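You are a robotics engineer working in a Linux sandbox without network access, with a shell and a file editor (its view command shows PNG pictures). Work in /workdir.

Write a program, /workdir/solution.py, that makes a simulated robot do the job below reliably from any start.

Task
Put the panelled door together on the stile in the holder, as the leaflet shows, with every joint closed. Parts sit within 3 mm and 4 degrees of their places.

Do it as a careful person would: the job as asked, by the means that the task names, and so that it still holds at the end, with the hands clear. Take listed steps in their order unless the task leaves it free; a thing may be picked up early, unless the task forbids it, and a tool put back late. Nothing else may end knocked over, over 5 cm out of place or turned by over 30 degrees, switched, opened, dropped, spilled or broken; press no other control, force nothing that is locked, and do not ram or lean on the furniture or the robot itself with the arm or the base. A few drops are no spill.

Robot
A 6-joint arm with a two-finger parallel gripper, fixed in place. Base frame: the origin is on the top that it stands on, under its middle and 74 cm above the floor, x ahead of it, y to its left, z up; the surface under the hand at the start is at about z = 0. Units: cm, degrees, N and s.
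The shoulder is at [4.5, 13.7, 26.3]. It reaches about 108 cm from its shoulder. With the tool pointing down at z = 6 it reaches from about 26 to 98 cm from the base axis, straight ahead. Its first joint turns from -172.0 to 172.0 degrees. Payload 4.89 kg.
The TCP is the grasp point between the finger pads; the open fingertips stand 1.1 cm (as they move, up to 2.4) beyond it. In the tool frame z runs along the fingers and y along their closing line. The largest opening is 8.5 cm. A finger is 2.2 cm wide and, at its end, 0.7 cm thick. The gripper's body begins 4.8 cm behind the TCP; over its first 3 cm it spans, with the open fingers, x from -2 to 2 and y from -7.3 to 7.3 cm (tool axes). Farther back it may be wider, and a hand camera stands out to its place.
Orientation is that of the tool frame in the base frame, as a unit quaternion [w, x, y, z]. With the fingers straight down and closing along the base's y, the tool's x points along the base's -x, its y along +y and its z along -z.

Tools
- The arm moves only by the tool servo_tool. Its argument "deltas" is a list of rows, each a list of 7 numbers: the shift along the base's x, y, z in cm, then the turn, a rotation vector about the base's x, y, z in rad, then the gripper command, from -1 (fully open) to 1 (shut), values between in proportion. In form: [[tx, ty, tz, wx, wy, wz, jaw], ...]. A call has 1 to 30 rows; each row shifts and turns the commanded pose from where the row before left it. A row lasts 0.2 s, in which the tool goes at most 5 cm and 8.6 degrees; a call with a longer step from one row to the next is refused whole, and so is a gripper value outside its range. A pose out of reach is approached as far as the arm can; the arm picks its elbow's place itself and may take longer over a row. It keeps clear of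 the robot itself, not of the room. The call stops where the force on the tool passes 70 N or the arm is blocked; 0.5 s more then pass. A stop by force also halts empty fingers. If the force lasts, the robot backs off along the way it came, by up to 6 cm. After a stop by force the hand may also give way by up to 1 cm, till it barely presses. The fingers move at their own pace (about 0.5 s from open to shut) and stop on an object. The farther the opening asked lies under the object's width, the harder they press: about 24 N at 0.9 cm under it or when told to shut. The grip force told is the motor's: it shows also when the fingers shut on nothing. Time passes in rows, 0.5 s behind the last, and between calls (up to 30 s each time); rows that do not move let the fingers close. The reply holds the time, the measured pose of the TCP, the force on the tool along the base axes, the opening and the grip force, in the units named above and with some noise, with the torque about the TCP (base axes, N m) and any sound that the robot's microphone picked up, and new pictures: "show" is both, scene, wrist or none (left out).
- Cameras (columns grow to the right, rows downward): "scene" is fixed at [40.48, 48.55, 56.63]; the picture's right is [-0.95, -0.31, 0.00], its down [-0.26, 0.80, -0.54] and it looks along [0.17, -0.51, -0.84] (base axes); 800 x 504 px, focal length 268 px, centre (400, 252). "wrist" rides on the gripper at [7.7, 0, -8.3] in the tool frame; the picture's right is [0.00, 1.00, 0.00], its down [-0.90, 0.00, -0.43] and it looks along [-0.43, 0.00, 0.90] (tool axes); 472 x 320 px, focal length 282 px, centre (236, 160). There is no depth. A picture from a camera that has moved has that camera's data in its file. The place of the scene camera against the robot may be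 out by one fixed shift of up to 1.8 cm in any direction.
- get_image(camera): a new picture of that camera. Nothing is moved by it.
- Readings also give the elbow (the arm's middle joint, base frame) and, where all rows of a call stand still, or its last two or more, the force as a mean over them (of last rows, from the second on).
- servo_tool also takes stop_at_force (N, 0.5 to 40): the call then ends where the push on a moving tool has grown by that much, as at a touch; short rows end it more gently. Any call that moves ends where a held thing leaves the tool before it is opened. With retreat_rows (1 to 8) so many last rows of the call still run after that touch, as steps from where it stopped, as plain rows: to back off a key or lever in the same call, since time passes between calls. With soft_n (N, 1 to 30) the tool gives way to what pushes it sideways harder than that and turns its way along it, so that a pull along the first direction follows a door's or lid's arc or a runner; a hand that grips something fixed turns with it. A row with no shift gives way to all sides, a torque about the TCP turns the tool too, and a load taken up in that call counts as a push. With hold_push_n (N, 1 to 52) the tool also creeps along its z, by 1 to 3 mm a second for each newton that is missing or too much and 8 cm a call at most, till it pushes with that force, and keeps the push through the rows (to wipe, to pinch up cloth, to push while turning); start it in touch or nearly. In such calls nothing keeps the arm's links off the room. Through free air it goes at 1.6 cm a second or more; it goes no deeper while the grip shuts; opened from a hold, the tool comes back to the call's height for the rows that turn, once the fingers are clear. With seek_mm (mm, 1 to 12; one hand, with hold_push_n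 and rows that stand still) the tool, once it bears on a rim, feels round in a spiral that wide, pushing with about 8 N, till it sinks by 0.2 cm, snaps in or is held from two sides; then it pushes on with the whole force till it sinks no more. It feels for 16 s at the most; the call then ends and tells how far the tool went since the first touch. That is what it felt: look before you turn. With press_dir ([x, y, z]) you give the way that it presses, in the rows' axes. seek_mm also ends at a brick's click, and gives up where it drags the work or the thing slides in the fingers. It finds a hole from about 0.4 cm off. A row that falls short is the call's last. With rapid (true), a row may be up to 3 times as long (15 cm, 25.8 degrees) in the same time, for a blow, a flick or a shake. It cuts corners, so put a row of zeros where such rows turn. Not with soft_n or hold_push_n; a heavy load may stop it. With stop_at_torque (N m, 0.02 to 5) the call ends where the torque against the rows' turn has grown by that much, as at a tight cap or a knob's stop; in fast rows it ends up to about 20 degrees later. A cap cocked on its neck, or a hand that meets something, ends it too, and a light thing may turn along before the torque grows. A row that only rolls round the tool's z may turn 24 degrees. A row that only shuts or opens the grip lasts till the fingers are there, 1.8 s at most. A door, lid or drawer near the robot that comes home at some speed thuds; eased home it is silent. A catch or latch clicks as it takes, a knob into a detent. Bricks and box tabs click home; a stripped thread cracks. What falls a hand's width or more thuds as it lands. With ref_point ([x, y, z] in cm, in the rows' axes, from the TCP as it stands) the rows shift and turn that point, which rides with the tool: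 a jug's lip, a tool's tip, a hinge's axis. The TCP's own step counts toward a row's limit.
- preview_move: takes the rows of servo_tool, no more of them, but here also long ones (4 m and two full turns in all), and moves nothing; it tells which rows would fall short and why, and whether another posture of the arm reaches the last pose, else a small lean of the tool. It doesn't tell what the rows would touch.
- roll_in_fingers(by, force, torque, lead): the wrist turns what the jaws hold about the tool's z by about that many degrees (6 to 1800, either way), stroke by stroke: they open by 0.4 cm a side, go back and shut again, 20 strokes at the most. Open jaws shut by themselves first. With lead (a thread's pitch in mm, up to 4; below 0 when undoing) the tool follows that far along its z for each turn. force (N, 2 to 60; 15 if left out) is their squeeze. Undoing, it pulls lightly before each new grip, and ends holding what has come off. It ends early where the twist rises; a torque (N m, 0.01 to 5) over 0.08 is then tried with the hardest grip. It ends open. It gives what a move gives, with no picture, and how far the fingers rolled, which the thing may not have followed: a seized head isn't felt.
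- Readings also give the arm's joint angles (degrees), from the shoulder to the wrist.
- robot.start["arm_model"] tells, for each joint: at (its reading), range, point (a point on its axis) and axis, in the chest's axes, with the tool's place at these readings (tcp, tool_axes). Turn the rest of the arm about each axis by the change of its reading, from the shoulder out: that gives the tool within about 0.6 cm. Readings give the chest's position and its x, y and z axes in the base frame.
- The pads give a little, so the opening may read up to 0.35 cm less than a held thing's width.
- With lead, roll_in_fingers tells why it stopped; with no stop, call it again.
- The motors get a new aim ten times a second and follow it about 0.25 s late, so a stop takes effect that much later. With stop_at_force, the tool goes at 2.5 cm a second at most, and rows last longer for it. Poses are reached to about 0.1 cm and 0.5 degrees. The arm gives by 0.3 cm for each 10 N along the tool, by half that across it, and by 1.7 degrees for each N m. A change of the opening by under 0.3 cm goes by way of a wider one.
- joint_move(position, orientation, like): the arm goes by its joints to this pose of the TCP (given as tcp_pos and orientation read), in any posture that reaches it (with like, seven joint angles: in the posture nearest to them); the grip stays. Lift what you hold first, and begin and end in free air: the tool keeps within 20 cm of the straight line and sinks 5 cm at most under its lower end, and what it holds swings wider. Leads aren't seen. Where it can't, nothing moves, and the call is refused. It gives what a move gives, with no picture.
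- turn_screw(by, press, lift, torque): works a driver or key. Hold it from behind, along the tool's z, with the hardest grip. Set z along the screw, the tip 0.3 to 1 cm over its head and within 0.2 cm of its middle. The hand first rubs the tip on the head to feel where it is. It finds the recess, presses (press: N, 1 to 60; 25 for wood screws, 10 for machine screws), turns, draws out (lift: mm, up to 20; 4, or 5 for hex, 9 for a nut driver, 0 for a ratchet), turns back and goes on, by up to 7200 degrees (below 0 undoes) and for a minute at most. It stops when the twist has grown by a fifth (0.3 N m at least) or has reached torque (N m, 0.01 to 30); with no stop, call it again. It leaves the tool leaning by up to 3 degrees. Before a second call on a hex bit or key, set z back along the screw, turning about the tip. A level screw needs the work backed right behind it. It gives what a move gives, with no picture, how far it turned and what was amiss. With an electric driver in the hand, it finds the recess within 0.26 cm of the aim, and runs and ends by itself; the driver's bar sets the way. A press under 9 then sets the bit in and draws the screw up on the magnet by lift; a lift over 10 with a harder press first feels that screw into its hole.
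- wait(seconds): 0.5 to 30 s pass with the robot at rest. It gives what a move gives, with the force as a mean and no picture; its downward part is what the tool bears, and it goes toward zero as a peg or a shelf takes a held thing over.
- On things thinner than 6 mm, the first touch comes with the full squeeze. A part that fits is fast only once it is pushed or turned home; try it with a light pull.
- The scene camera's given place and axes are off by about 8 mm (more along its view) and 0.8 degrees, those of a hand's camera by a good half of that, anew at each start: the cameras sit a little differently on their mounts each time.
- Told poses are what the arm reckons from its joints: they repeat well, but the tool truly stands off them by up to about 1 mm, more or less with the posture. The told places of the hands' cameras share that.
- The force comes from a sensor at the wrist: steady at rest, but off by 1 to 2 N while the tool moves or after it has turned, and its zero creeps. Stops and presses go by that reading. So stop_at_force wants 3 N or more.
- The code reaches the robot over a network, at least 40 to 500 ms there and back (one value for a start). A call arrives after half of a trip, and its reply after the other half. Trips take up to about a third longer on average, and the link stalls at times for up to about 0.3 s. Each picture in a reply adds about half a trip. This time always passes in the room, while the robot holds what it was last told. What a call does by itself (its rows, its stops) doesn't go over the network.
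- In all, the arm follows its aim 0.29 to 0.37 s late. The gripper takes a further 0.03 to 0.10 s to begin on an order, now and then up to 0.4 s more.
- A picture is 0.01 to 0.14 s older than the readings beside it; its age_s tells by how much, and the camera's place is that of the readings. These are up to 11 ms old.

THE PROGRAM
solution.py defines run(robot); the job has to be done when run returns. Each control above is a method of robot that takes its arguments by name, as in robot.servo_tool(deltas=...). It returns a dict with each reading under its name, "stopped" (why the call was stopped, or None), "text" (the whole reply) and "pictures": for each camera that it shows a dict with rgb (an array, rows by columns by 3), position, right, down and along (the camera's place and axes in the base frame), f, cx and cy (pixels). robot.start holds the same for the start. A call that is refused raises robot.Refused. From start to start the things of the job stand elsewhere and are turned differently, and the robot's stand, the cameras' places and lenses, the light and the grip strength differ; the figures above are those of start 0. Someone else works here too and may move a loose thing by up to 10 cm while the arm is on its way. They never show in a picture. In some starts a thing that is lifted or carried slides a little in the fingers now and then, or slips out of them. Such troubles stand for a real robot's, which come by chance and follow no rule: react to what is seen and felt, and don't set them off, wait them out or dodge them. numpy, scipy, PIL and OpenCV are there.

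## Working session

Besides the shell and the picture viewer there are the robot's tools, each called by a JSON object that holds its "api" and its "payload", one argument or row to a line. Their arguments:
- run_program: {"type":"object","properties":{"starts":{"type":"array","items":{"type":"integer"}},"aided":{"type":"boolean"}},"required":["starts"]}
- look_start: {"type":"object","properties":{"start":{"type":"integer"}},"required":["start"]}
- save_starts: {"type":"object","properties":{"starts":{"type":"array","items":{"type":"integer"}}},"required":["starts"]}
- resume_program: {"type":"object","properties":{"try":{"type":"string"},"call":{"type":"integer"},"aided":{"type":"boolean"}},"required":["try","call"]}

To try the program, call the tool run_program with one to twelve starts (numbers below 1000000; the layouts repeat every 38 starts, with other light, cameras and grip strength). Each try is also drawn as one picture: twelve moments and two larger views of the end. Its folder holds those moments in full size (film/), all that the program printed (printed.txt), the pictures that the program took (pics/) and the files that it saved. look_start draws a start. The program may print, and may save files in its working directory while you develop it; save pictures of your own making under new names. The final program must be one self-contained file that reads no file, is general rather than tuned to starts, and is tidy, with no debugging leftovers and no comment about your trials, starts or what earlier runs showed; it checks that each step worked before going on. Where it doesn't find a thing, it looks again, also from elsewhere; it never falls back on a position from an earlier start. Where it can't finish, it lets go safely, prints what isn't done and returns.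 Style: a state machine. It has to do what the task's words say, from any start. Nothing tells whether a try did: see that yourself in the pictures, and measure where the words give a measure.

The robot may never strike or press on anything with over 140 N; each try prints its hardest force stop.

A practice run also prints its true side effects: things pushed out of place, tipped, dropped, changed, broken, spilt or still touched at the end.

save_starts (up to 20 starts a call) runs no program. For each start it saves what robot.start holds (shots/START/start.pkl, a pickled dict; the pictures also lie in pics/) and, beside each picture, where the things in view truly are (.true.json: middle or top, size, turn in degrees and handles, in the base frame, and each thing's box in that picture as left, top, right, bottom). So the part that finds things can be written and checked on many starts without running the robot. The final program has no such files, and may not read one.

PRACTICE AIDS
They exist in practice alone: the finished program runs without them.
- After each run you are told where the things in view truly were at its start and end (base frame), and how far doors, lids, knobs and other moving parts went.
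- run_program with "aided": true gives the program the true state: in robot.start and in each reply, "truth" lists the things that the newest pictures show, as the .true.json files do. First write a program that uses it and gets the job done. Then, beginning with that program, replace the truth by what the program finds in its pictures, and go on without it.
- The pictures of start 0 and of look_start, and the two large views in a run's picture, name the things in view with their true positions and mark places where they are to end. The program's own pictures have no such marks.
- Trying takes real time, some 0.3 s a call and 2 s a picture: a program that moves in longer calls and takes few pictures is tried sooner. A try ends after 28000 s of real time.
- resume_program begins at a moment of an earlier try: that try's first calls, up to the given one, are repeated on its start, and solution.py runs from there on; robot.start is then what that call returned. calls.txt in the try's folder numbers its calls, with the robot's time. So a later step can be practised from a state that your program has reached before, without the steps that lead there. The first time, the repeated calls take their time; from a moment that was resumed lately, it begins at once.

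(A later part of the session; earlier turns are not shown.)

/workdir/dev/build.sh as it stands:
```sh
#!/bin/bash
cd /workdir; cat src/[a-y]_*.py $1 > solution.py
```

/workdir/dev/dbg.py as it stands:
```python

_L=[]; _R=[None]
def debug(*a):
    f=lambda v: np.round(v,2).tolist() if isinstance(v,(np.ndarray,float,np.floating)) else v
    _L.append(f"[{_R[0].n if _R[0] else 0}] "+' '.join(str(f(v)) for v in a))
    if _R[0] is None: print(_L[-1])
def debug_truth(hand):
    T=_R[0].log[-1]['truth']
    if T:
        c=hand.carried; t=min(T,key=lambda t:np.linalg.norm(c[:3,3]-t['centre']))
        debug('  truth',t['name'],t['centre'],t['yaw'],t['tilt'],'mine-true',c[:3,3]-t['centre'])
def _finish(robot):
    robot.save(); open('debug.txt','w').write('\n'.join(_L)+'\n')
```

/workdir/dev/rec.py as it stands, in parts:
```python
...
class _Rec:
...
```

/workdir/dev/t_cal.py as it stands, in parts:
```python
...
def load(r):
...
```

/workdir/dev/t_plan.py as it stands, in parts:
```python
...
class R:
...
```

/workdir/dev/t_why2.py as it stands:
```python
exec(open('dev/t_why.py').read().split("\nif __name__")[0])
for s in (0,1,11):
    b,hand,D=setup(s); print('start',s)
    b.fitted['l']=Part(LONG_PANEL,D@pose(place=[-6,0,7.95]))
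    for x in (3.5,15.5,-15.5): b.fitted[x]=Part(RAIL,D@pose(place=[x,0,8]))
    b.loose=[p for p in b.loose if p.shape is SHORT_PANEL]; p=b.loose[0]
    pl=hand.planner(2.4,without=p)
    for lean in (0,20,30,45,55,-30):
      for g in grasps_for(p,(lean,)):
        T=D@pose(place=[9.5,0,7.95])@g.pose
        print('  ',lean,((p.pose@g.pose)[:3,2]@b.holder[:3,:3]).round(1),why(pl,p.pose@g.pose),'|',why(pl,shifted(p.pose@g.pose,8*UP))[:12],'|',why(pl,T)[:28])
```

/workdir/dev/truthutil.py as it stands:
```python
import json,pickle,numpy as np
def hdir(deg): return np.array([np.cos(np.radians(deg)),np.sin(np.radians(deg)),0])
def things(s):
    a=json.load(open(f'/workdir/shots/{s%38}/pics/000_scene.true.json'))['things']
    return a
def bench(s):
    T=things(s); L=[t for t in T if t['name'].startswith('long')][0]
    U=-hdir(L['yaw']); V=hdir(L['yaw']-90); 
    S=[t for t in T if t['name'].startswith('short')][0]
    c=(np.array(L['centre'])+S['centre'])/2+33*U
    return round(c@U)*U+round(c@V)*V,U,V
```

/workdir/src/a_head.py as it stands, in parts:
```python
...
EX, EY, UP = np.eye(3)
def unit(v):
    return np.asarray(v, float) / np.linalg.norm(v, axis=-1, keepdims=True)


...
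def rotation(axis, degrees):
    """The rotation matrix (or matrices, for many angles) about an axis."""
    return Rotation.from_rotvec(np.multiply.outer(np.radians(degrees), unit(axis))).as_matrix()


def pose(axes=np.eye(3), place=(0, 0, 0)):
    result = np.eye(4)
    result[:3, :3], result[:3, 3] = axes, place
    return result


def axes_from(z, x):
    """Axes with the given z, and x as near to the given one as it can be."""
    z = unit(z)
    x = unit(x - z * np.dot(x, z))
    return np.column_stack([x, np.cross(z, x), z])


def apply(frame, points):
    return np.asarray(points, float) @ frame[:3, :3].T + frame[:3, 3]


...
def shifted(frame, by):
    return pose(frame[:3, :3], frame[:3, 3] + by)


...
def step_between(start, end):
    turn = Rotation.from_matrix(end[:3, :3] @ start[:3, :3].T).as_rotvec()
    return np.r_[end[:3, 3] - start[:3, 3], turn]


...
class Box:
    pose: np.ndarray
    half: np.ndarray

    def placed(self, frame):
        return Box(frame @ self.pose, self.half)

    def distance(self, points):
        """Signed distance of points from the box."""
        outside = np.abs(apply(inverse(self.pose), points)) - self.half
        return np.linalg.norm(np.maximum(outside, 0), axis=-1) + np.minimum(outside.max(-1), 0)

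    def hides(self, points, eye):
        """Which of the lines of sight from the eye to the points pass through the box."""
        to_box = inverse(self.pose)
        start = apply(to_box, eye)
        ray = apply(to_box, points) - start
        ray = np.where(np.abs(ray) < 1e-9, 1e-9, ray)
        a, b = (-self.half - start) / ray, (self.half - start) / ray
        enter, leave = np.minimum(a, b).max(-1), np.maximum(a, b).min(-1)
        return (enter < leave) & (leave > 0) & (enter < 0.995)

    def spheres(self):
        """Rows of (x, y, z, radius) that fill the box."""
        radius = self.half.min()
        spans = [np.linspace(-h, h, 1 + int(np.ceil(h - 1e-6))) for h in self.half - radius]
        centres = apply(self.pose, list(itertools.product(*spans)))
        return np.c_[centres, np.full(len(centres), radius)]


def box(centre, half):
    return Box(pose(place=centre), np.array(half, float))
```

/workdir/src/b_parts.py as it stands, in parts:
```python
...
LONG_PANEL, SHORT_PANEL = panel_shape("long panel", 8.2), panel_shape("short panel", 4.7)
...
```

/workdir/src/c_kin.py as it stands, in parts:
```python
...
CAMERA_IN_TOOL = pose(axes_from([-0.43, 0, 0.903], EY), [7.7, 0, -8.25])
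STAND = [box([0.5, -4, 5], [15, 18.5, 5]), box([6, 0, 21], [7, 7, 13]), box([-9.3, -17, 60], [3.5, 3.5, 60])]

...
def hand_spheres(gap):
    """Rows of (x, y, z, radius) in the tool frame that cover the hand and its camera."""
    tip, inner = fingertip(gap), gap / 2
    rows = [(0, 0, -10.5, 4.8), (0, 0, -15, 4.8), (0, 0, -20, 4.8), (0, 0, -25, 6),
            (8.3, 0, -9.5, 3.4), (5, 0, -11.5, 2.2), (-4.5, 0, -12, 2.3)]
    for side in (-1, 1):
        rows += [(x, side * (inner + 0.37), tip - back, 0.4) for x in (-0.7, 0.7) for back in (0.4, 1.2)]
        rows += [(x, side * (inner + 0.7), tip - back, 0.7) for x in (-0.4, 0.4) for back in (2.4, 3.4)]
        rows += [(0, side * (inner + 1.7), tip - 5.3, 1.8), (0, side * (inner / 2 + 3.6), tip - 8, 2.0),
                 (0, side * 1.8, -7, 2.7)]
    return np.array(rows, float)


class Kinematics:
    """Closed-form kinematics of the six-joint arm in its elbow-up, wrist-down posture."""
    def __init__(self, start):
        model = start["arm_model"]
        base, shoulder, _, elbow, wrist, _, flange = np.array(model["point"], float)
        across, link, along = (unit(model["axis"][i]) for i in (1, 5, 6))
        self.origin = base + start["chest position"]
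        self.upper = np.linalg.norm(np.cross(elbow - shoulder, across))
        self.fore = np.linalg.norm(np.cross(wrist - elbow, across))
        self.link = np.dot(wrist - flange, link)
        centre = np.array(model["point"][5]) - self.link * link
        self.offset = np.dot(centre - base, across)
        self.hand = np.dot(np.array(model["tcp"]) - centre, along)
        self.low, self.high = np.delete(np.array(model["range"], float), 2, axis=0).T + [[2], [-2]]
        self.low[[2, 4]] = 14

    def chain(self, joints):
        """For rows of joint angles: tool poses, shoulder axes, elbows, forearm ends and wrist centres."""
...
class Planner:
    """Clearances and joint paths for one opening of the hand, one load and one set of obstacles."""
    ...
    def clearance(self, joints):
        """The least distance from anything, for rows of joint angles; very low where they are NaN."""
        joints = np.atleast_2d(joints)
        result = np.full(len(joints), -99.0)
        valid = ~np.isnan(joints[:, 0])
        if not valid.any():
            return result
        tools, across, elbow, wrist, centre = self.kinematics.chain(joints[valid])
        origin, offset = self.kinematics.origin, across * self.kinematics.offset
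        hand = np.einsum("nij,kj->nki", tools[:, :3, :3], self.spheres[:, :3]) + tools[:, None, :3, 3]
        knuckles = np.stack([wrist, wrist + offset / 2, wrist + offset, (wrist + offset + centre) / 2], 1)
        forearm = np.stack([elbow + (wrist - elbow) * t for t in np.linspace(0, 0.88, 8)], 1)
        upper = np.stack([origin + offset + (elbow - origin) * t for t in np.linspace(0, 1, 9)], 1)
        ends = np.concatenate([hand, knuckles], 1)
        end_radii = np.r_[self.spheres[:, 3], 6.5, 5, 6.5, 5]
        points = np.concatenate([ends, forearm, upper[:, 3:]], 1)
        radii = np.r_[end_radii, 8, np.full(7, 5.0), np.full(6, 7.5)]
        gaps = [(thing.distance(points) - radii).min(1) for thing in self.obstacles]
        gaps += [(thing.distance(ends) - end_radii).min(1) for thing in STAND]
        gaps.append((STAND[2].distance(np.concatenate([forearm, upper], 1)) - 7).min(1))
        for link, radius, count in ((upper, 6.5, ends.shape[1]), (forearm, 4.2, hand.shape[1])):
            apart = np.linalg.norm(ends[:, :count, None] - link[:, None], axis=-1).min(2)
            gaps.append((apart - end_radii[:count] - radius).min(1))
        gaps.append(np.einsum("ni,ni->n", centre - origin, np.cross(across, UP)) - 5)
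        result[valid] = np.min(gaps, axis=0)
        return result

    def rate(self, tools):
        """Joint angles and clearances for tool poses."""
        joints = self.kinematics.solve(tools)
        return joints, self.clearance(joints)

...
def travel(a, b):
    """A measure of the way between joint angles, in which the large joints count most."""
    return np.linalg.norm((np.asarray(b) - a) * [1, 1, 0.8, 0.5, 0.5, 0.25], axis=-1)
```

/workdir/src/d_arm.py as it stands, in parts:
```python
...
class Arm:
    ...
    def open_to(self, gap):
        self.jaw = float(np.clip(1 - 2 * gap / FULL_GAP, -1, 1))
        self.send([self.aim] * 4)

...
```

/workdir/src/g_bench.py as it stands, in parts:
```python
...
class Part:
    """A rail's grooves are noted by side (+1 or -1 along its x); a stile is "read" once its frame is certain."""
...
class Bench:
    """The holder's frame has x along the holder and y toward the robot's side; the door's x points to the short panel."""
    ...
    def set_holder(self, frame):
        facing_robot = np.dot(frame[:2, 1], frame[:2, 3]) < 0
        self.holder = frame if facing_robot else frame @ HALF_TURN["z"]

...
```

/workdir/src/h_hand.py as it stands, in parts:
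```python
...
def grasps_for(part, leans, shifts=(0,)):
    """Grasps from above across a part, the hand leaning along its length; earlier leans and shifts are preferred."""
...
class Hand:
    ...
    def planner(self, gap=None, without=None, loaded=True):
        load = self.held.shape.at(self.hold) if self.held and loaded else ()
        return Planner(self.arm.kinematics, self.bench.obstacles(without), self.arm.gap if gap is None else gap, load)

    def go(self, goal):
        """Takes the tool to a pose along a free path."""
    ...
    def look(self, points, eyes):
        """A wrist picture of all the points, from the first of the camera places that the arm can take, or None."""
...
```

View /workdir/view/a.png

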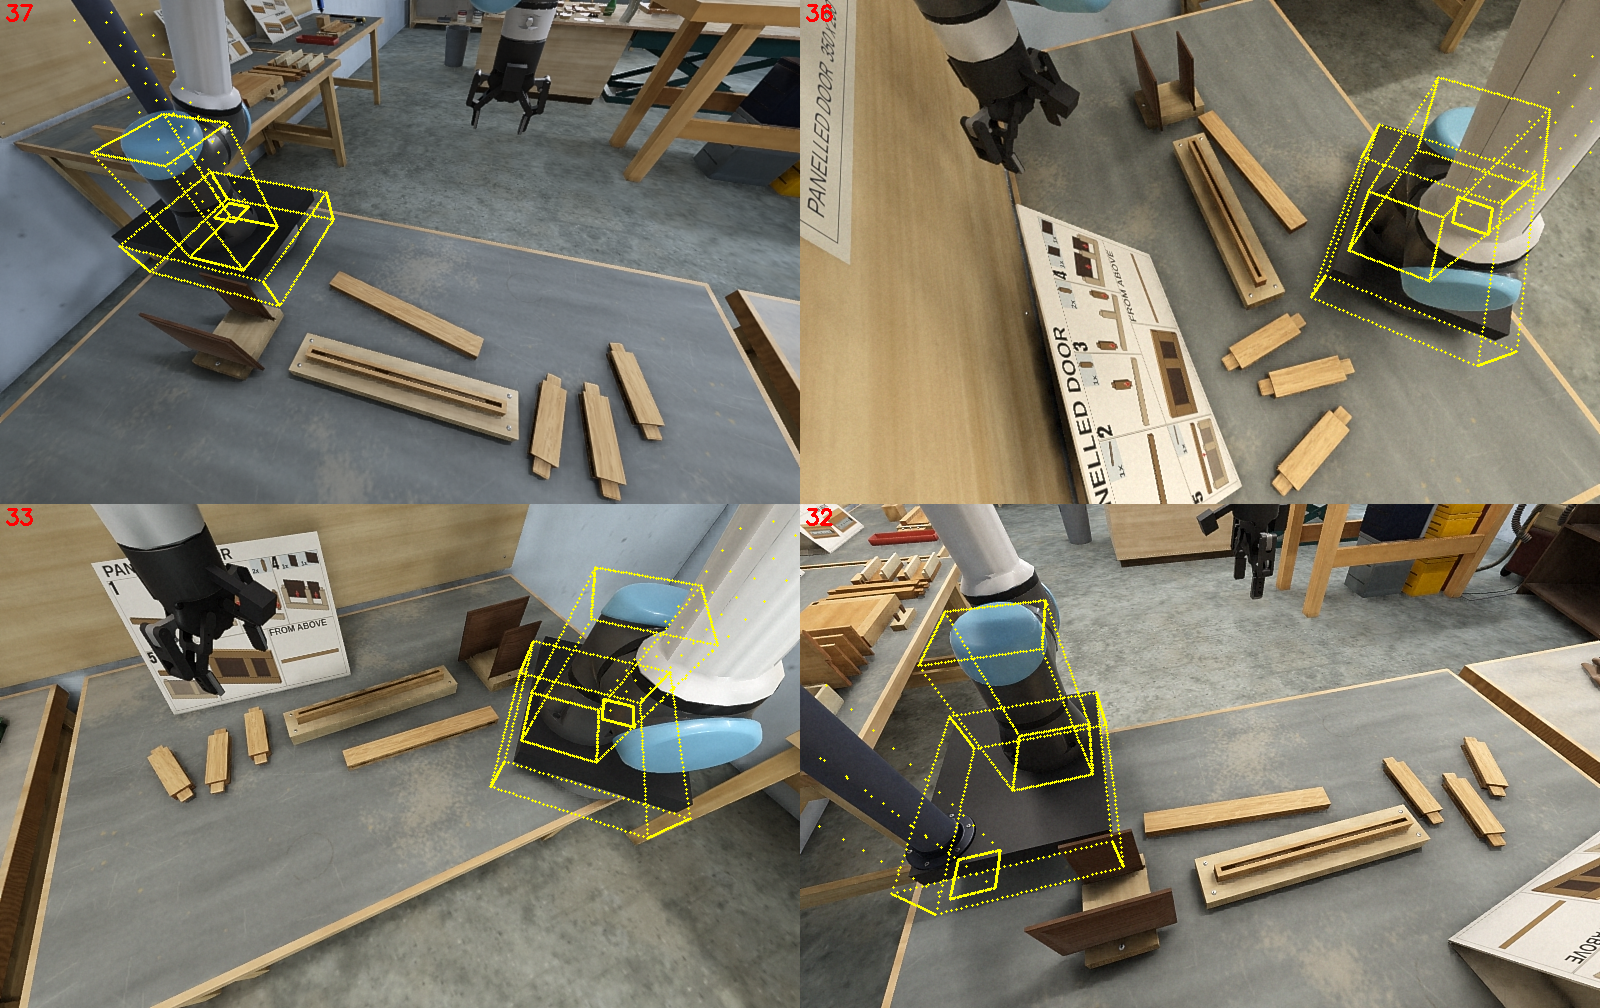

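```bash
cd /workdir && python3 - <<'E'
s=open('src/a_head.py').read()
s=s.replace('''    half: np.ndarray

    def placed(self, frame):
        return Box(frame @ self.pose, self.half)
''','''    half: np.ndarray
    padding: float = 0.0

    def placed(self, frame):
        return Box(frame @ self.pose, self.half, self.padding)
''')
s=s.replace("+ np.minimum(outside.max(-1), 0)\n","+ np.minimum(outside.max(-1), 0) - self.padding\n")
s=s.replace('''def box(centre, half):
    return Box(pose(place=centre), np.array(half, float))''','''def box(centre, half, padding=0.0):
    return Box(pose(place=centre), np.array(half, float), padding)''')
open('src/a_head.py','w').write(s)
s=open('src/c_kin.py').read()
s=s.replace("box([6, 0, 21], [7, 7, 13]), box([-9.3, -17, 60], [3.5, 3.5, 60])","box([4.5, 0, 18], [0, 0, 10.5], 6.2), box([-9.3, -17, 60], [0, 0, 60], 3.2)")
s=s.replace("knuckles = np.stack([wrist, wrist + offset / 2, wrist + offset, (wrist + offset + centre) / 2], 1)",
"""link = centre - wrist - offset
        knuckles = np.stack([wrist + offset * t for t in (-0.17, 0.15, 0.55)]
                            + [wrist + offset + link * t for t in (-0.23, 0.15, 0.55)], 1)""")
s=s.replace("np.r_[self.spheres[:, 3], 6.5, 5, 6.5, 5]","np.r_[self.spheres[:, 3], np.full(6, 4.7)]")
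s=s.replace("(0, 0, -20, 4.8), (0, 0, -25, 6),","(0, 0, -19, 4.7), (0, 0, -23, 4.7), (0, 0, -27.5, 4.7),")
s=s.replace("STAND[2].distance(np.concatenate([forearm, upper], 1)) - 7)","STAND[2].distance(np.concatenate([forearm, upper], 1)) - 6.5)")
s=s.replace("+ [[2], [-2]]","+ [[1.2], [-1.2]]")
open('src/c_kin.py','w').write(s)
E
python3 dev/t_why2.py | cut -d'|' -f1,2 | grep -v -- ' -30 '; python3 -c "
exec(open('dev/t_plan.py').read().split('\nif __name__')[0]); k=Kinematics(R(0).start); print(k.hand,k.link,k.upper,k.fore,k.offset)"
cat > dev/x_prev.py <<'E'
def run(robot):
    robot=_R[0]=_Rec(robot)
    b=Bench(); hand=Hand(robot,b); arm=hand.arm
    t=[t for t in robot.start['truth'] if t['name'].startswith('short')][0]
    p=Part(SHORT_PANEL,pose(rotation(UP,t['yaw']),t['centre']))
    b.set_holder(pose(p.pose[:3,:3],apply(p.pose,[-33,4.5,-8.55]))); b.surveyed=True; b.leaflet=b.holder@pose(rotation(UP,180),[24,-25,0]); b.loose=[p]
    for lean in (0,20,30,38,45):
      for g in grasps_for(p,(lean,)):
        T=p.pose@g.pose; pl=hand.planner(2.4,without=p)
        q,c=pl.rate([shifted(T,h*UP) for h in (20,12,8,4,2,0)])
        if c[0]<1: continue
        try: hand.go(shifted(T,20*UP))
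        except Trouble as e: debug(lean,e); continue
        r=robot._r.preview_move(deltas=[[0,0,-1,0,0,0,0]]*24)
        debug(lean,(T[:3,2]@b.holder[:3,0]),c.round(1),r['text'][:260].replace('\n',' '))
    _finish(robot)
E
dev/build.sh "dev/rec.py dev/dbg.py dev/x_prev.py"
```

```text
start 0
   0 [ 0.  0. -1.] IK [ -81.  -63.  166.  103.   90. -126.] | -1.1 upper [ 
   0 [ 0.  0. -1.] IK [-81. -63. 166. 103.  90.  54.] | -1.1 upper [ 
   20 [-0.3  0.  -0.9] IK [-45. -32. 165. 133. 110. -90.] | 4.4 upper [- 
   20 [ 0.3 -0.  -0.9] IK [-112.  -64.  163.   80.   82.   22.] | -5.7 upper [ 
   30 [-0.5  0.  -0.9] -1.0 upper [-32. -19. 162. 136. 119. -75.] | 5.2 upper [- 
   30 [ 0.5 -0.  -0.9] -5.4 upper [-119.  -51.  162.   82.   82.   14.] | -5.9 upper [ 
   45 [-0.7 -0.  -0.7] 2.3 obs7 [2. 1. 6.] [-19.  -3. 156. 129. 129. -55.] | 5.2 fore [-1 
   45 [ 0.7  0.  -0.7] -6.6 upper [-124.  -27.  161.   90.   82.    8.] | -5.3 upper [ 
   55 [-0.8 -0.  -0.6] 0.7 obs8 [1.2  0.33 8.  ] [-13.   6. 152. 120. 134. -43.] | 3.7 fore [-1 
   55 [ 0.8  0.  -0.6] -6.2 upper [-126.  -10.  159.   94.   82.    5.] | -4.5 upper [ 
start 1
   0 [ 0.  0. -1.] IK [ -85.  -35.  163.  128.   90. -130.] | 5.0 upper [  
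   0 [ 0.  0. -1.] IK [-85. -35. 163. 128.  90.  50.] | 3.6 upper [- 
   20 [-0.3  0.  -0.9] IK [ -59.  -21.  164.  148.  109. -105.] | 4.2 upper [  
   20 [ 0.3 -0.  -0.9] 0.6 upper [-103.  -30.  159.  111.   80.   30.] | 2.3 upper [- 
   30 [-0.5  0.  -0.9] -1.5 upper [-47. -11. 162. 152. 120. -93.] | 4.2 upper [- 
   30 [ 0.5 -0.  -0.9] 0.3 upper [-109.  -22.  156.  106.   77.   23.] | 2.3 upper [- 
   45 [-0.7 -0.  -0.7] 0.9 upper [-34.   2. 159. 150. 134. -75.] | 5.1 upper [- 
   45 [ 0.7  0.  -0.7] -1.4 post [-114.   -8.  152.  101.   75.   15.] | -1.4 post [- 
   55 [-0.8 -0.  -0.6] 0.7 obs7 [1.2  0.33 8.  ] [-28.   9. 155. 142. 141. -61.] | 4.3 fore [-2 
   55 [ 0.8  0.  -0.6] -3.8 post [-116.    2.  148.   97.   75.   11.] | -3.8 post [- 
start 11
   0 [ 0.  0. -1.] IK [  2. -41. 164. 123.  90. -88.] | 2.3 upper [  
   0 [ 0.  0. -1.] IK [  2. -41. 164. 123.  90.  92.] | 2.3 upper [  
   20 [-0.3 -0.  -0.9] 2.6 post-arm [ 28. -17. 156. 130. 108. -61.] | -1.7 post-ar 
   20 [ 0.3  0.  -0.9] IK [-40. -76. 164.  74.  75.  48.] | -6.3 upper [ 
   30 [-0.5 -0.  -0.9] 3.1 stand0 [ 35.  -8. 151. 125. 114. -51.] | -1.2 post-ar 
   30 [ 0.5  0.  -0.9] IK [-62. -81. 163.  54.  77.  24.] | -6.5 upper [ 
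   45 [-0.7 -0.  -0.7] 2.3 obs6 [2. 1. 6.] [ 43.   4. 143. 113. 121. -37.] | 5.7 fore [ 4 
   45 [ 0.7  0.  -0.7] IK [-79. -67. 166.  55.  82.   8.] | -8.3 upper [ 
   55 [-0.8 -0.  -0.6] 0.7 obs7 [1.2  0.33 8.  ] [ 47.  12. 138. 104. 124. -28.] | 4.5 obs7 [1. 
   55 [ 0.8  0.  -0.6] IK [-82. -42. 168.  71.  84.   5.] | -8.5 upper [ 
24.204005406342393 10.001731362607854 42.50508502179853 39.203252154943414 13.40058502563799
```

{"api": "run_program", "payload": {
  "starts": [0,1,11],
  "aided": true
}}

```text
start 0: the program ran to its end; ended at 25 s after 12 calls; force stops 0; side effects: none; picture: runs/011_start0/film.png
truly, at the start (base frame, cm): door stile middle [36.9, 22.9, 1.0], turned -151.0 degrees; end rail middle [63.3, 32.8, 1.0], turned -138.0 degrees; end rail middle [71.7, 47.9, 1.0], turned -160.0 degrees; twin-grooved rail middle [69.6, 37.1, 1.0], turned -136.0 degrees; long walnut panel middle [27.2, -14.5, 8.6], turned -135.0 degrees; short walnut panel middle [20.9, -8.1, 8.6], turned -135.0 degrees; door stile middle [47.4, 12.0, 3.2], turned -135.0 degrees; leaflet middle [79.5, 10.1, 13.3], turned -126.0 degrees
truly, at the end (base frame, cm): door stile middle [36.9, 22.9, 1.0], turned -151.0 degrees; end rail middle [63.3, 32.8, 1.0], turned -138.0 degrees; end rail middle [71.7, 47.9, 1.0], turned -160.0 degrees; twin-grooved rail middle [69.6, 37.1, 1.0], turned -136.0 degrees; long walnut panel middle [27.2, -14.5, 8.6], turned -135.0 degrees; short walnut panel middle [20.9, -8.1, 8.6], turned -135.0 degrees; door stile middle [47.4, 12.0, 3.2], turned -135.0 degrees

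start 1: the program ran to its end; ended at 46 s after 16 calls; force stops 0; side effects: none; picture: runs/011_start1/film.png
truly, at the start (base frame, cm): door stile middle [33.1, 7.2, 1.0], turned -121.0 degrees; end rail middle [55.5, 29.7, 1.0], turned -127.0 degrees; end rail middle [79.1, 36.8, 1.0], turned -167.0 degrees; twin-grooved rail middle [73.8, 27.6, 1.0], turned -133.0 degrees; long walnut panel middle [27.2, -21.6, 8.6], turned -135.0 degrees; short walnut panel middle [20.9, -15.2, 8.6], turned -135.0 degrees; door stile middle [48.8, -4.0, 2.0], turned -132.0 degrees; leaflet middle [82.9, 4.5, 13.3], turned -139.0 degrees
truly, at the end (base frame, cm): door stile middle [33.1, 7.2, 1.0], turned -121.0 degrees; end rail middle [55.5, 29.7, 1.0], turned -127.0 degrees; end rail middle [79.1, 36.8, 1.0], turned -167.0 degrees; twin-grooved rail middle [73.8, 27.6, 1.0], turned -133.0 degrees; long walnut panel middle [27.2, -21.6, 8.6], turned -135.0 degrees; short walnut panel middle [20.9, -15.2, 8.6], turned -135.0 degrees; door stile middle [48.8, -4.0, 2.0], turned -132.0 degrees

start 11: the program ran to its end; ended at 12 s after 4 calls; force stops 0; side effects: none; picture: runs/011_start11/film.png
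truly, at the start (base frame, cm): door stile middle [10.6, 47.1, 1.0], turned -76.0 degrees; end rail middle [20.2, 73.3, 1.0], turned -81.0 degrees; end rail middle [25.9, 90.7, 1.0], turned -86.0 degrees; twin-grooved rail middle [20.4, 82.1, 1.0], turned -78.0 degrees; long walnut panel middle [29.5, 14.0, 8.6], turned -90.0 degrees; short walnut panel middle [20.5, 14.0, 8.6], turned -90.0 degrees; door stile middle [39.4, 50.0, 2.0], turned 87.0 degrees
truly, at the end (base frame, cm): door stile middle [10.6, 47.1, 1.0], turned -76.0 degrees; end rail middle [20.2, 73.3, 1.0], turned -81.0 degrees; end rail middle [25.9, 90.7, 1.0], turned -86.0 degrees; twin-grooved rail middle [20.4, 82.1, 1.0], turned -78.0 degrees; long walnut panel middle [29.5, 14.0, 8.6], turned -90.0 degrees; short walnut panel middle [20.5, 14.0, 8.6], turned -90.0 degrees; door stile middle [39.4, 50.0, 2.0], turned 87.0 degrees
```

```bash
cd /workdir && cut -c1-250 runs/011_start*/debug.txt
```

```text
[1] 0 0.0 [2.9, -0.1, -1.1, -0.9, -0.9, -99.0] would fall short: row 1, 2, 3, 4, 5, 6, 7, 8, 9, 10, 11, 12, 13, 14, 15, 16, 17, 18, 19, 20, 21, 22, 23, 24 (row 1: the arm would meet the robot's body; short by 1.0 cm and 0.0 degrees; no clear posture 
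[2] 0 0.0 [2.9, -0.1, -1.1, -1.2, -0.9, -99.0] would fall short: row 1, 2, 3, 4, 5, 6, 7, 8, 9, 10, 11, 12, 13, 14, 15, 16, 17, 18, 19, 20, 21, 22, 23, 24 (row 1: the arm would meet the robot's body; short by 1.0 cm and 0.0 degrees; no clear posture 
[3] 20 -0.34 [9.6, 5.7, 4.4, 1.0, -0.9, -99.0] would fall short: row 17, 18, 19, 20, 21, 22, 23, 24 (row 17: the arm would meet the robot's body; short by 1.0 cm and 0.0 degrees; another posture of the arm reaches the last pose)
[4] 30 -0.5 [7.6, 7.7, 5.2, 2.2, 0.6, -1.0] would fall short: row 19, 20, 21, 22, 23, 24 (row 19: the arm would meet the robot's body; short by 1.0 cm and 0.0 degrees; another posture of the arm reaches the last pose)
[5] 38 -0.62 [5.6, 6.3, 6.2, 3.6, 2.2, 1.0] would fall short: row 22, 23, 24 (row 22: the arm would meet the robot's body; short by 1.0 cm and 0.0 degrees; no clear posture reaches the last pose from here; it does with the tool turned by [-8.0, -8.0,
[6] 45 -0.71 [4.1, 4.9, 5.2, 4.9, 3.8, 2.9] every row is in reach
[1] 0 0.0 [8.6, 5.6, 5.0, 2.1, 0.3, -99.0] would fall short: row 17, 18, 19, 20, 21, 22, 23, 24 (row 17: the arm would meet the robot's body; short by 0.5 cm and 0.0 degrees; another posture of the arm reaches the last pose)
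[2] 0 0.0 [8.6, 5.3, 3.6, 2.1, 0.3, -99.0] would fall short: row 17, 18, 19, 20, 21, 22, 23, 24 (row 17: the arm would meet the robot's body; short by 0.5 cm and 0.0 degrees; another posture of the arm reaches the last pose)
[3] 20 -0.34 [10.6, 7.4, 4.2, 0.9, -0.8, -99.0] would fall short: row 17, 18, 19, 20, 21, 22, 23, 24 (row 17: the arm would meet the robot's body; short by 1.0 cm and 0.0 degrees; another posture of the arm reaches the last pose)
[4] 20 0.34 [4.7, 2.9, 2.3, 0.7, 0.5, 0.6] would fall short: row 3, 4, 5, 6, 7, 8, 9, 10, 11, 12, 13, 14, 15, 16, 17, 18, 19, 20, 21, 22, 23, 24 (row 3: the arm would meet the robot's body; short by 0.4 cm and 0.0 degrees; no clear posture reaches th
[5] 30 -0.5 [10.0, 7.2, 4.2, 1.2, -0.2, -1.5] would fall short: row 17, 18, 19, 20, 21, 22, 23, 24 (row 17: the arm would meet the robot's body; short by 0.5 cm and 0.0 degrees; another posture of the arm reaches the last pose)
[6] 30 0.5 [3.3, 2.1, 2.3, 0.7, 0.3, 0.3] would fall short: row 2, 3, 4, 5, 6, 7, 8, 9, 10, 11, 12, 13, 14, 15, 16, 17, 18, 19, 20, 21, 22, 23, 24 (row 2: the arm would meet the robot's body; short by 0.8 cm and 0.0 degrees; no clear posture reaches 
[7] 38 -0.62 [8.0, 7.4, 4.6, 1.9, 0.7, -0.4] would fall short: row 19, 20, 21, 22, 23, 24 (row 19: the arm would meet the robot's body; short by 0.9 cm and 0.0 degrees; no clear posture reaches the last pose from here; it does with the tool turned by
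[8] 45 -0.71 [6.2, 6.5, 5.1, 2.8, 1.7, 0.9] would fall short: row 24 (row 24: the arm would meet the robot's body; short by 0.5 cm and 0.0 degrees; no clear posture reaches the last pose from here; it does with the tool turned by [-7.0, -8.0, 11.0] d
[1] 0 0.0 [6.8, 3.1, 2.3, 1.8, -0.2, -99.0] would fall short: row 7, 8, 9, 10, 11, 12, 13, 14, 15, 16, 17, 18, 19, 20, 21, 22, 23, 24 (row 7: the arm would meet the robot's body; short by 1.0 cm and 0.0 degrees; another posture of the arm reaches the
[2] 0 0.0 [6.8, 3.1, 2.3, 1.8, -0.2, -99.0] would fall short: row 7, 8, 9, 10, 11, 12, 13, 14, 15, 16, 17, 18, 19, 20, 21, 22, 23, 24 (row 7: the arm would meet the robot's body; short by 1.0 cm and 0.0 degrees; another posture of the arm reaches the
```

```bash
cd /workdir && cat > dev/x_prev.py <<'E'
import re as _re
def run(robot):
    b=Bench(); hand=Hand(robot,b); arm=hand.arm; k=arm.kinematics
    arm.open_to(5)
    pl=Planner(k,[box([0,0,-50],[300,300,50])],5); rnd=np.random.default_rng(int(abs(robot.start['tcp_pos'][0])*100)); out=[]
    q0=arm.joints
    while len(out)<260:
        N=3000
        z=unit(rnd.normal(0,.6,(N,3))-UP); z[:,2]=-abs(z[:,2])
        T=np.array([pose(axes_from(a,rnd.normal(size=3)),[rnd.uniform(-5,55),rnd.uniform(-40,50),rnd.uniform(3,45)]) for a in z])
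        q,c=pl.rate(T); bad=q[(c<-2)&(c>-5)&(T[:,2,3]>6)]; good=q[c>5]
        for qb in bad[:40]:
            qg=good[travel(good,qb).argmin()]
            line=np.linspace(qg,qb,60); cc=pl.clearance(line); i=max(np.argmax(cc<5)-1,0); qg=line[i]
            if pl.clearance(np.linspace(q0,qg,30)).min()<4.5: continue
            Q=np.vstack([np.linspace(q0,qg,9),np.linspace(qg,qb,23)[1:]]); P=k.chain(Q)[0]
            try: r=robot.preview_move(deltas=[[*step_between(a,b_).tolist(),arm.jaw] for a,b_ in zip(P,P[1:])])
            except robot.Refused as e: continue
            out.append((Q,r['text']))
    _pk.dump(out,open('prev.pkl','wb'))
E
dev/build.sh "dev/rec.py dev/dbg.py dev/x_prev.py"
```

```text
(no output)
```

{"api": "run_program", "payload": {
  "starts": [0,11],
  "aided": true
}}

```text
start 0: the program ran to its end; ended at 102 s after 280 calls; force stops 0; side effects: none; picture: runs/012_start0/film.png
truly, at the start (base frame, cm): door stile middle [36.9, 22.9, 1.0], turned -151.0 degrees; end rail middle [63.3, 32.8, 1.0], turned -138.0 degrees; end rail middle [71.7, 47.9, 1.0], turned -160.0 degrees; twin-grooved rail middle [69.6, 37.1, 1.0], turned -136.0 degrees; long walnut panel middle [27.2, -14.5, 8.6], turned -135.0 degrees; short walnut panel middle [20.9, -8.1, 8.6], turned -135.0 degrees; door stile middle [47.4, 12.0, 3.2], turned -135.0 degrees; leaflet middle [79.5, 10.1, 13.3], turned -126.0 degrees
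truly, at the end (base frame, cm): door stile middle [36.9, 22.9, 1.0], turned -151.0 degrees; end rail middle [63.3, 32.8, 1.0], turned -138.0 degrees; end rail middle [71.7, 47.9, 1.0], turned -160.0 degrees; twin-grooved rail middle [69.6, 37.1, 1.0], turned -136.0 degrees; long walnut panel middle [27.2, -14.5, 8.6], turned -135.0 degrees; short walnut panel middle [20.9, -8.1, 8.6], turned -135.0 degrees; door stile middle [47.4, 12.0, 3.2], turned -135.0 degrees; leaflet middle [79.5, 10.1, 13.3], turned -126.0 degrees

start 11: the program ran to its end; ended at 40 s after 276 calls; force stops 0; side effects: none; picture: runs/012_start11/film.png
truly, at the start (base frame, cm): door stile middle [10.6, 47.1, 1.0], turned -76.0 degrees; end rail middle [20.2, 73.3, 1.0], turned -81.0 degrees; end rail middle [25.9, 90.7, 1.0], turned -86.0 degrees; twin-grooved rail middle [20.4, 82.1, 1.0], turned -78.0 degrees; long walnut panel middle [29.5, 14.0, 8.6], turned -90.0 degrees; short walnut panel middle [20.5, 14.0, 8.6], turned -90.0 degrees; door stile middle [39.4, 50.0, 2.0], turned 87.0 degrees
truly, at the end (base frame, cm): door stile middle [10.6, 47.1, 1.0], turned -76.0 degrees; end rail middle [20.2, 73.3, 1.0], turned -81.0 degrees; end rail middle [25.9, 90.7, 1.0], turned -86.0 degrees; twin-grooved rail middle [20.4, 82.1, 1.0], turned -78.0 degrees; long walnut panel middle [29.5, 14.0, 8.6], turned -90.0 degrees; short walnut panel middle [20.5, 14.0, 8.6], turned -90.0 degrees; door stile middle [39.4, 50.0, 2.0], turned 87.0 degrees
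```

```bash
cd /workdir && cat > dev/t_self.py <<'E'
exec(open('dev/t_why.py').read().split("\nif __name__")[0])
import re,collections
k=Kinematics(R(0).start); pl=Planner(k,[],5)
names=['stand0','stand1','post','post-arm','upper','fore','centre']
res=collections.defaultdict(list); okmin=[]; reasons=collections.Counter()
for f in glob.glob('runs/012_*/prev.pkl'):
    for Q,t in pickle.load(open(f,'rb')):
        m=re.search(r'\(row (\d+): ([^;]*);',t); n=int(m.group(1)) if m else 31
        reasons[m.group(2) if m else 'ok']+=1
        pl.clearance(Q); G=pl.gaps
        if m and n>1:
            g=G[:,n]; res[names[g.argmin()]].append((round(g.min(),1),n,Q[n].round().tolist(),m.group(2)[:30],g.round(1).tolist()))
print(reasons)
for n,v in res.items():
    a=np.array([x[0] for x in v]); print(n,len(a),np.percentile(a,[0,10,50,90,97,100]).round(1))
    for x in sorted(v)[::-1][:3]: print('    ',x)
E
python3 dev/t_self.py
```

```text
Counter({"the arm would meet the robot's body": 456, 'ok': 98})
post-arm 253 [-7.3 -3.1 -0.5  1.4  1.7  2. ]
     (np.float64(2.0), 13, [65.0, -17.0, 126.0, 61.0, 103.0, -132.0], "the arm would meet the robot's", [17.5, 6.7, 29.4, 2.0, 7.0, 10.0, 26.5])
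     (np.float64(1.9), 18, [63.0, -17.0, 138.0, 83.0, 115.0, -128.0], "the arm would meet the robot's", [9.5, 6.7, 31.4, 1.9, 10.7, 10.0, 24.1])
     (np.float64(1.9), 11, [64.0, -17.0, 125.0, 99.0, 57.0, 138.0], "the arm would meet the robot's", [32.3, 25.6, 37.4, 1.9, 18.7, 9.9, 29.8])
centre 20 [-5.  -4.2 -0.7  1.6  2.2  2.3]
     (np.float64(2.3), 13, [-76.0, -66.0, 134.0, 67.0, 118.0, 158.0], "the arm would meet the robot's", [23.3, 2.6, 14.7, 17.7, 5.6, 8.0, 2.3])
     (np.float64(2.2), 13, [-19.0, -66.0, 133.0, 65.0, 114.0, 139.0], "the arm would meet the robot's", [23.7, 2.8, 11.8, 11.4, 5.6, 8.1, 2.2])
     (np.float64(1.5), 16, [-128.0, -70.0, 139.0, 76.0, 96.0, -26.0], "the arm would meet the robot's", [19.5, 5.9, 9.6, 17.5, 1.7, 9.4, 1.5])
post 59 [-5.3 -2.2 -1.   0.3  1.   1.4]
     (np.float64(1.4), 17, [-146.0, -63.0, 148.0, 88.0, 74.0, -142.0], "the arm would meet the robot's", [13.7, 9.6, 1.4, 13.9, 1.9, 10.7, 6.0])
     (np.float64(1.4), 16, [-141.0, -42.0, 138.0, 72.0, 81.0, 3.0], "the arm would meet the robot's", [15.6, 8.8, 1.4, 7.5, 1.8, 11.0, 14.7])
     (np.float64(0.9), 23, [-139.0, -37.0, 132.0, 88.0, 56.0, 13.0], "the arm would meet the robot's", [24.6, 20.1, 0.9, 4.7, 14.9, 10.0, 18.2])
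upper 64 [-3.3 -0.3  1.7  2.2  2.3  2.4]
     (np.float64(2.4), 10, [-145.0, -62.0, 136.0, 69.0, 76.0, 4.0], "the arm would meet the robot's", [20.3, 10.0, 6.2, 14.1, 2.4, 10.8, 5.1])
     (np.float64(2.3), 15, [-51.0, -14.0, 138.0, 72.0, 92.0, 9.0], "the arm would meet the robot's", [11.9, 7.6, 19.8, 13.0, 2.3, 10.8, 23.5])
     (np.float64(2.3), 15, [-123.0, -66.0, 141.0, 76.0, 95.0, 6.0], "the arm would meet the robot's", [17.5, 5.0, 12.1, 18.5, 2.3, 10.8, 4.1])
stand0 33 [-2.4 -2.1 -1.   0.1  0.2  0.4]
     (np.float64(0.4), 20, [-76.0, 51.0, 138.0, 238.0, 47.0, -74.0], "the arm would meet the robot's", [0.4, 16.1, 13.9, 14.3, 11.0, 2.7, 28.3])
     (np.float64(0.2), 26, [-19.0, 66.0, 150.0, 237.0, 25.0, 133.0], "the arm would meet the robot's", [0.2, 6.3, 23.0, 24.8, 7.9, 2.4, 20.1])
     (np.float64(0.1), 23, [50.0, 25.0, 135.0, 97.0, 118.0, 103.0], "the arm would meet the robot's", [0.1, 8.4, 33.3, 16.4, 14.6, 10.1, 31.1])
stand1 19 [-1.7 -1.   1.6  2.8  3.3  3.4]
     (np.float64(3.4), 12, [-34.0, -21.0, 132.0, 60.0, 113.0, -86.0], "the arm would meet the robot's", [16.5, 3.4, 24.0, 13.0, 5.9, 8.0, 22.8])
     (np.float64(3.3), 14, [-28.0, -43.0, 143.0, 79.0, 121.0, -50.0], "the arm would meet the robot's", [15.5, 3.3, 17.2, 12.5, 4.5, 4.9, 14.0])
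     (np.float64(2.7), 11, [-105.0, -54.0, 138.0, 73.0, 115.0, -39.0], "the arm would meet the robot's", [19.4, 2.7, 8.8, 13.5, 4.3, 5.3, 9.2])
fore 8 [-3.3 -2.3  0.5  2.7  3.9  4.4]
     (np.float64(4.4), 18, [61.0, -0.0, 109.0, 50.0, 157.0, 49.0], "the arm would meet the robot's", [32.8, 25.7, 45.4, 13.0, 21.9, 4.4, 37.3])
     (np.float64(2.0), 21, [107.0, 42.0, 134.0, 220.0, 159.0, -116.0], "the arm would meet the robot's", [7.8, 20.2, 34.1, 3.5, 16.9, 2.0, 33.7])
     (np.float64(1.3), 22, [34.0, 55.0, 126.0, 234.0, 156.0, -148.0], "the arm would meet the robot's", [13.1, 24.3, 48.3, 19.4, 16.3, 1.3, 34.9])
```

```bash
cd /workdir && cat > dev/t_self2.py <<'E'
exec(open('dev/t_plan.py').read().split("\nif __name__")[0])
import re
k=Kinematics(R(0).start); S=hand_spheres(5)
def groups(Q):
    tools,across,elbow,wrist,centre=k.chain(Q); o=k.origin; off=across*k.offset
    hand=np.einsum("nij,kj->nki",tools[:,:3,:3],S[:,:3])+tools[:,None,:3,3]; link=centre-wrist-off
    G={'body':(hand[:,:2],S[:2,3]),'w3':(hand[:,2:5],S[2:5,3]),'cam':(hand[:,5:7],S[5:7,3]),'plug':(hand[:,7:8],S[7:8,3]),'fing':(hand[:,8:],S[8:,3]),
       'w1':(np.stack([wrist+off*t for t in (-.17,.15,.55)],1),np.full(3,4.7)),'w2':(np.stack([wrist+off+link*t for t in (-.23,.15,.55)],1),np.full(3,4.7))}
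    A={'sh':(np.stack([o+off*t for t in (.5,.8,1.1)],1),np.full(3,6.5)),'up':(np.stack([o+off+(elbow-o)*t for t in np.linspace(.1,.9,10)],1),np.full(10,5.5)),
       'el':(np.stack([elbow+off*t for t in (0,.35,.7,1.1)],1),np.full(4,6.5)),'fo':(np.stack([elbow+(wrist-elbow)*t for t in np.linspace(.1,.88,8)],1),np.full(8,4.2))}
    out={}
    for n,(p,r) in G.items():
        for m,B in zip(('plinth','house','post'),STAND): out[n,m]=(B.distance(p)-r).min(1)
        for m,(p2,r2) in A.items():
            if m=='fo' and n in('w1','w2'): continue
            out[n,m]=(np.linalg.norm(p[:,:,None]-p2[:,None],axis=-1)-r[:,None]-r2).min((1,2))
    for m,(p2,r2) in A.items(): out[m,'post']=(STAND[2].distance(p2)-r2).min(1)
    return out
ok=[];bad=[]
for f in glob.glob('runs/012_*/prev.pkl'):
    for Q,t in pickle.load(open(f,'rb')):
        m=re.search(r'\(row (\d+): ',t); n=int(m.group(1)) if m else 31
        ok+=list(Q[1:n]); bad+=list(Q[n:n+1])
go,gb=groups(np.array(ok)),groups(np.array(bad))
keys=list(go); lo=np.array([go[x].min() for x in keys]); B=np.array([gb[x] for x in keys])
cap=np.minimum(lo,4.5); ex=B-cap[:,None]; who=B.argmin(0)
for i,x in enumerate(keys):
    if lo[i]<6: print(x,'least passed %.1f'%lo[i],'blamed',(ex.argmin(0)==i).sum(), np.round(np.percentile(B[i][ex.argmin(0)==i],[50,100]),1) if (ex.argmin(0)==i).any() else '')
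print(np.percentile(ex.min(0),[10,50,90,97,100]))
E
python3 dev/t_self2.py
```

```text
('body', 'plinth') least passed -1.0 blamed 0 
('body', 'house') least passed 3.9 blamed 5 [3.4 5.1]
('body', 'post') least passed 0.3 blamed 3 [0.1 1.8]
('body', 'sh') least passed 1.9 blamed 5 [2.  2.8]
('body', 'up') least passed 3.4 blamed 0 
('body', 'fo') least passed -1.7 blamed 0 
('w3', 'plinth') least passed 1.3 blamed 0 
('w3', 'post') least passed -0.8 blamed 7 [-0.6  0.9]
('w3', 'sh') least passed 2.7 blamed 0 
('w3', 'up') least passed -1.9 blamed 1 [-2.4 -2.4]
('w3', 'fo') least passed 0.5 blamed 1 [1.2 1.2]
('cam', 'plinth') least passed -2.3 blamed 0 
('cam', 'house') least passed -0.4 blamed 2 [-1.4 -1. ]
('cam', 'post') least passed -2.5 blamed 8 [-2.5 -1.7]
('cam', 'sh') least passed -1.0 blamed 12 [-0.6  5.2]
('cam', 'up') least passed 1.0 blamed 3 [1.4 4.4]
('cam', 'fo') least passed -3.3 blamed 1 [-3.5 -3.5]
('plug', 'plinth') least passed 2.7 blamed 3 [3. 3.]
('plug', 'house') least passed 5.0 blamed 0 
('plug', 'post') least passed -0.5 blamed 3 [-1.1  0.3]
('plug', 'sh') least passed -0.1 blamed 0 
('plug', 'up') least passed 2.2 blamed 1 [1.8 1.8]
('plug', 'fo') least passed -3.5 blamed 0 
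('fing', 'plinth') least passed -1.7 blamed 30 [-0.9  0.3]
('fing', 'house') least passed 0.4 blamed 29 [1.3 6.7]
('fing', 'post') least passed -0.9 blamed 10 [-0.7  0.4]
('fing', 'sh') least passed 0.4 blamed 81 [1.7 6.7]
('fing', 'up') least passed -0.8 blamed 1 [-1.2 -1.2]
('fing', 'fo') least passed 1.9 blamed 12 [ 5.6 10.3]
('w1', 'plinth') least passed -1.2 blamed 3 [-1.4  0.4]
('w1', 'house') least passed 2.1 blamed 1 [1.5 1.5]
('w1', 'post') least passed -1.1 blamed 44 [-0.2  2.5]
('w1', 'sh') least passed 3.6 blamed 3 [3.5 3.9]
('w1', 'up') least passed 4.8 blamed 0 
('w2', 'plinth') least passed 2.9 blamed 2 [3.2 3.3]
('w2', 'house') least passed 6.0 blamed 0 
('w2', 'post') least passed 0.1 blamed 4 [-0.6  0.8]
('w2', 'sh') least passed 2.4 blamed 3 [2.7 5.6]
('w2', 'up') least passed 1.6 blamed 3 [7.1 8.3]
('sh', 'post') least passed -1.6 blamed 10 [-1.4  3.9]
('up', 'post') least passed -8.6 blamed 0 
('el', 'post') least passed -9.6 blamed 18 [-2.1 -1. ]
('fo', 'post') least passed -1.5 blamed 147 [5.4 7.8]
[-0.26116208  1.41428751  8.16264971  8.80510475  9.28714919]
```

```bash
cd /workdir && cat >> dev/t_self2.py <<'E'
print('----')
for f in sorted(glob.glob('runs/012_*/prev.pkl')):
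    ok=[];bad=[]
    for Q,t in pickle.load(open(f,'rb')):
        m=re.search(r'\(row (\d+): ',t); n=int(m.group(1)) if m else 31
        ok+=list(Q[1:n]); bad+=list(Q[n:n+1])
    ok,bad=np.array(ok),np.array(bad)
    for nm,Q in (('ok',ok),('bad',bad)):
        g=groups(Q); e=k.chain(Q)[2]; d=g['el','post']; other=np.min([g[x] for x in g if x[1]!='post' or x[0] not in('el','up','fo')],0)
        sel=(d<4)&(other>4)
        print(f,nm,[(z,np.round(np.percentile(d[sel&(e[:,2]>z)&(e[:,2]<z+5)],[0,50,100]),1).tolist()) for z in range(35,70,5) if (sel&(e[:,2]>z)&(e[:,2]<z+5)).any()])
        if nm=='ok': print(Q[np.argsort(d)[:12:3]].round())
E
python3 dev/t_self2.py | sed -n '/----/,$p'
```

```text
----
runs/012_start0/prev.pkl ok [(50, [2.7, 3.7, 4.0]), (55, [-1.0, 2.9, 3.9]), (60, [-9.0, -0.8, 4.0]), (65, [-8.9, 1.2, 4.0])]
[[  88.  -24.  130.   65.   98. -111.]
 [  85.  -25.  126.   68.  108. -127.]
 [  92.  -24.  133.   99.  118.  -17.]
 [  93.  -23.  151.  161.  120.  -80.]]
runs/012_start0/prev.pkl bad [(50, [2.8, 2.8, 2.8]), (55, [-0.1, -0.1, 2.0]), (60, [-2.8, -2.3, -1.5]), (65, [-3.9, -0.3, 3.6])]
runs/012_start11/prev.pkl ok [(55, [-0.2, 2.0, 3.9]), (60, [-9.3, -2.1, 4.0]), (65, [-8.4, 1.2, 4.0])]
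[[ 87. -25. 133.  89. 121.  25.]
 [ 85. -25. 116.  69. 105. -92.]
 [ 93. -23. 132.  48. 131. 109.]
 [ 86. -27. 117.  68. 105. -92.]]
runs/012_start11/prev.pkl bad [(60, [-2.9, -2.5, -2.4]), (65, [-5.4, 0.0, 3.0])]
```

```bash
cd /workdir && cat > dev/t_self3.py <<'E'
exec(open('dev/t_self2.py').read().split("go,gb=")[0])
from scipy.spatial import cKDTree
ok,bad=np.array(ok),np.array(bad)
def armpts(Q):
    tools,across,elbow,wrist,centre=k.chain(Q); o=k.origin; off=across*k.offset
    return np.stack([o+off+(elbow-o)*t for t in np.linspace(0,1,15)]+[elbow+off*t for t in (0,.35,.7,1.1)]+[elbow+(wrist-elbow)*t for t in np.linspace(.1,1,12)]+[centre,wrist+off],1)
g=groups(bad); other=np.min([g[x] for x in g if x[1]!='post'],0); bad=bad[other>4]; print(len(bad))
V=np.array(list(itertools.product(np.arange(-30,25,1.),np.arange(-35,25,1.),np.arange(20,85,1.))))
free=cKDTree(armpts(ok).reshape(-1,3)).query(V,distance_upper_bound=5.5)[0]<5.5
V=V[~free]; tree=cKDTree(V); hit=[set(sum(tree.query_ball_point(p,7.5),[])) for p in armpts(bad)]
import collections
for _ in range(14):
    c=collections.Counter(i for h in hit for i in h)
    if not c: break
    i,n=c.most_common(1)[0]; print(V[i],n); hit=[h for h in hit if i not in h]
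print(len(hit))
E
python3 dev/t_self3.py; python3 - <<'E'
import pickle,glob,collections,re
c=collections.Counter()
for f in glob.glob('/workdir/runs/012_*/prev.pkl'):
    for Q,t in pickle.load(open(f,'rb')): c[re.sub(r'[-\d.,]+ ?','',t)[:300]]+=1
print(c)
E
```

```text
241
[-1.  4. 28.] 140
[12. -5. 25.] 90
[ 0. -5. 25.] 11
0
Counter({"would fall short: row (row : the arm would meet the robot's body; short by cm and degrees; no clear posture reaches the last pose from here; it does with the tool turned by [] degrees about the base axes)": 275, "would fall short: row (row : the arm would meet the robot's body; short by cm and degrees; no clear posture reaches the last pose from here)": 140, 'every row is in reach': 98, "would fall short: row (row : the arm would meet the robot's body; short by cm and degrees; another posture of the arm reaches the last pose)": 41})
```

```bash
cd /workdir && sed -i 's/np.arange(20,85,1.)/np.arange(40,85,1.)/; s/^free=/V=V[np.hypot(V[:,0]-4.5,V[:,1])>12]\nfree=/' dev/t_self3.py && python3 dev/t_self3.py
```

```text
241
[-18.  -7.  68.] 88
[15. -6. 75.] 18
[13.  9. 74.] 17
[-20.  -3.  69.] 11
[-13. -35.  49.] 8
[17.  0. 75.] 8
[ -8. -14.  73.] 5
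[-22.   2.  69.] 4
[-14. -31.  61.] 4
[-13. -28.  41.] 4
[-27.  -8.  61.] 3
[  3. -18.  74.] 2
[-21.  -1.  69.] 1
[-14. -24.  51.] 1
67
```

```bash
cd /workdir && cat > dev/x_prev.py <<'E'
def run(robot):
    robot=_R[0]=_Rec(robot)
    b=Bench(); hand=Hand(robot,b); arm=hand.arm
    for eye in ([45,42,62],[58,5,60],[25,58,55]):
        debug(hand.look([[-10,-10,35],[-10,-10,80]],[np.array(eye)+[0,0,z] for z in (0,-10,10,-20)]) is not None)
    _finish(robot)
E
dev/build.sh "dev/rec.py dev/dbg.py dev/x_prev.py"
```

```text
(no output)
```

{"api": "run_program", "payload": {
  "starts": [0],
  "aided": true
}}

```text
start 0: the program crashed; ended at 9 s after 3 calls; force stops 0; side effects: none; picture: runs/013_start0/film.png
truly, at the start (base frame, cm): door stile middle [36.9, 22.9, 1.0], turned -151.0 degrees; end rail middle [63.3, 32.8, 1.0], turned -138.0 degrees; end rail middle [71.7, 47.9, 1.0], turned -160.0 degrees; twin-grooved rail middle [69.6, 37.1, 1.0], turned -136.0 degrees; long walnut panel middle [27.2, -14.5, 8.6], turned -135.0 degrees; short walnut panel middle [20.9, -8.1, 8.6], turned -135.0 degrees; door stile middle [47.4, 12.0, 3.2], turned -135.0 degrees; leaflet middle [79.5, 10.1, 13.3], turned -126.0 degrees
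truly, at the end (base frame, cm): door stile middle [36.9, 22.9, 1.0], turned -151.0 degrees; end rail middle [63.3, 32.8, 1.0], turned -138.0 degrees; end rail middle [71.7, 47.9, 1.0], turned -160.0 degrees; twin-grooved rail middle [69.6, 37.1, 1.0], turned -136.0 degrees; long walnut panel middle [27.2, -14.5, 8.6], turned -135.0 degrees; short walnut panel middle [20.9, -8.1, 8.6], turned -135.0 degrees; door stile middle [47.4, 12.0, 3.2], turned -135.0 degrees
Traceback (most recent call last):
  File "solution.py", line 1266, in run
    debug(hand.look([[-10,-10,35],[-10,-10,80]],[np.array(eye)+[0,0,z] for z in (0,-10,10,-20)]) is not None)
          ~~~~~~~~~^^^^^^^^^^^^^^^^^^^^^^^^^^^^^^^^^^^^^^^^^^^^^^^^^^^^^^^^^^^^^^^^^^^^^^^^^^^^^
  File "solution.py", line 932, in look
    self.go(tools[index])
    ~~~~~~~^^^^^^^^^^^^^^
  File "solution.py", line 879, in go
    raise Trouble(stopped)
<run_path>.Trouble: stopped in row 11: the arm was blocked (forearm on something outside); the commanded pose is now the measured one
```

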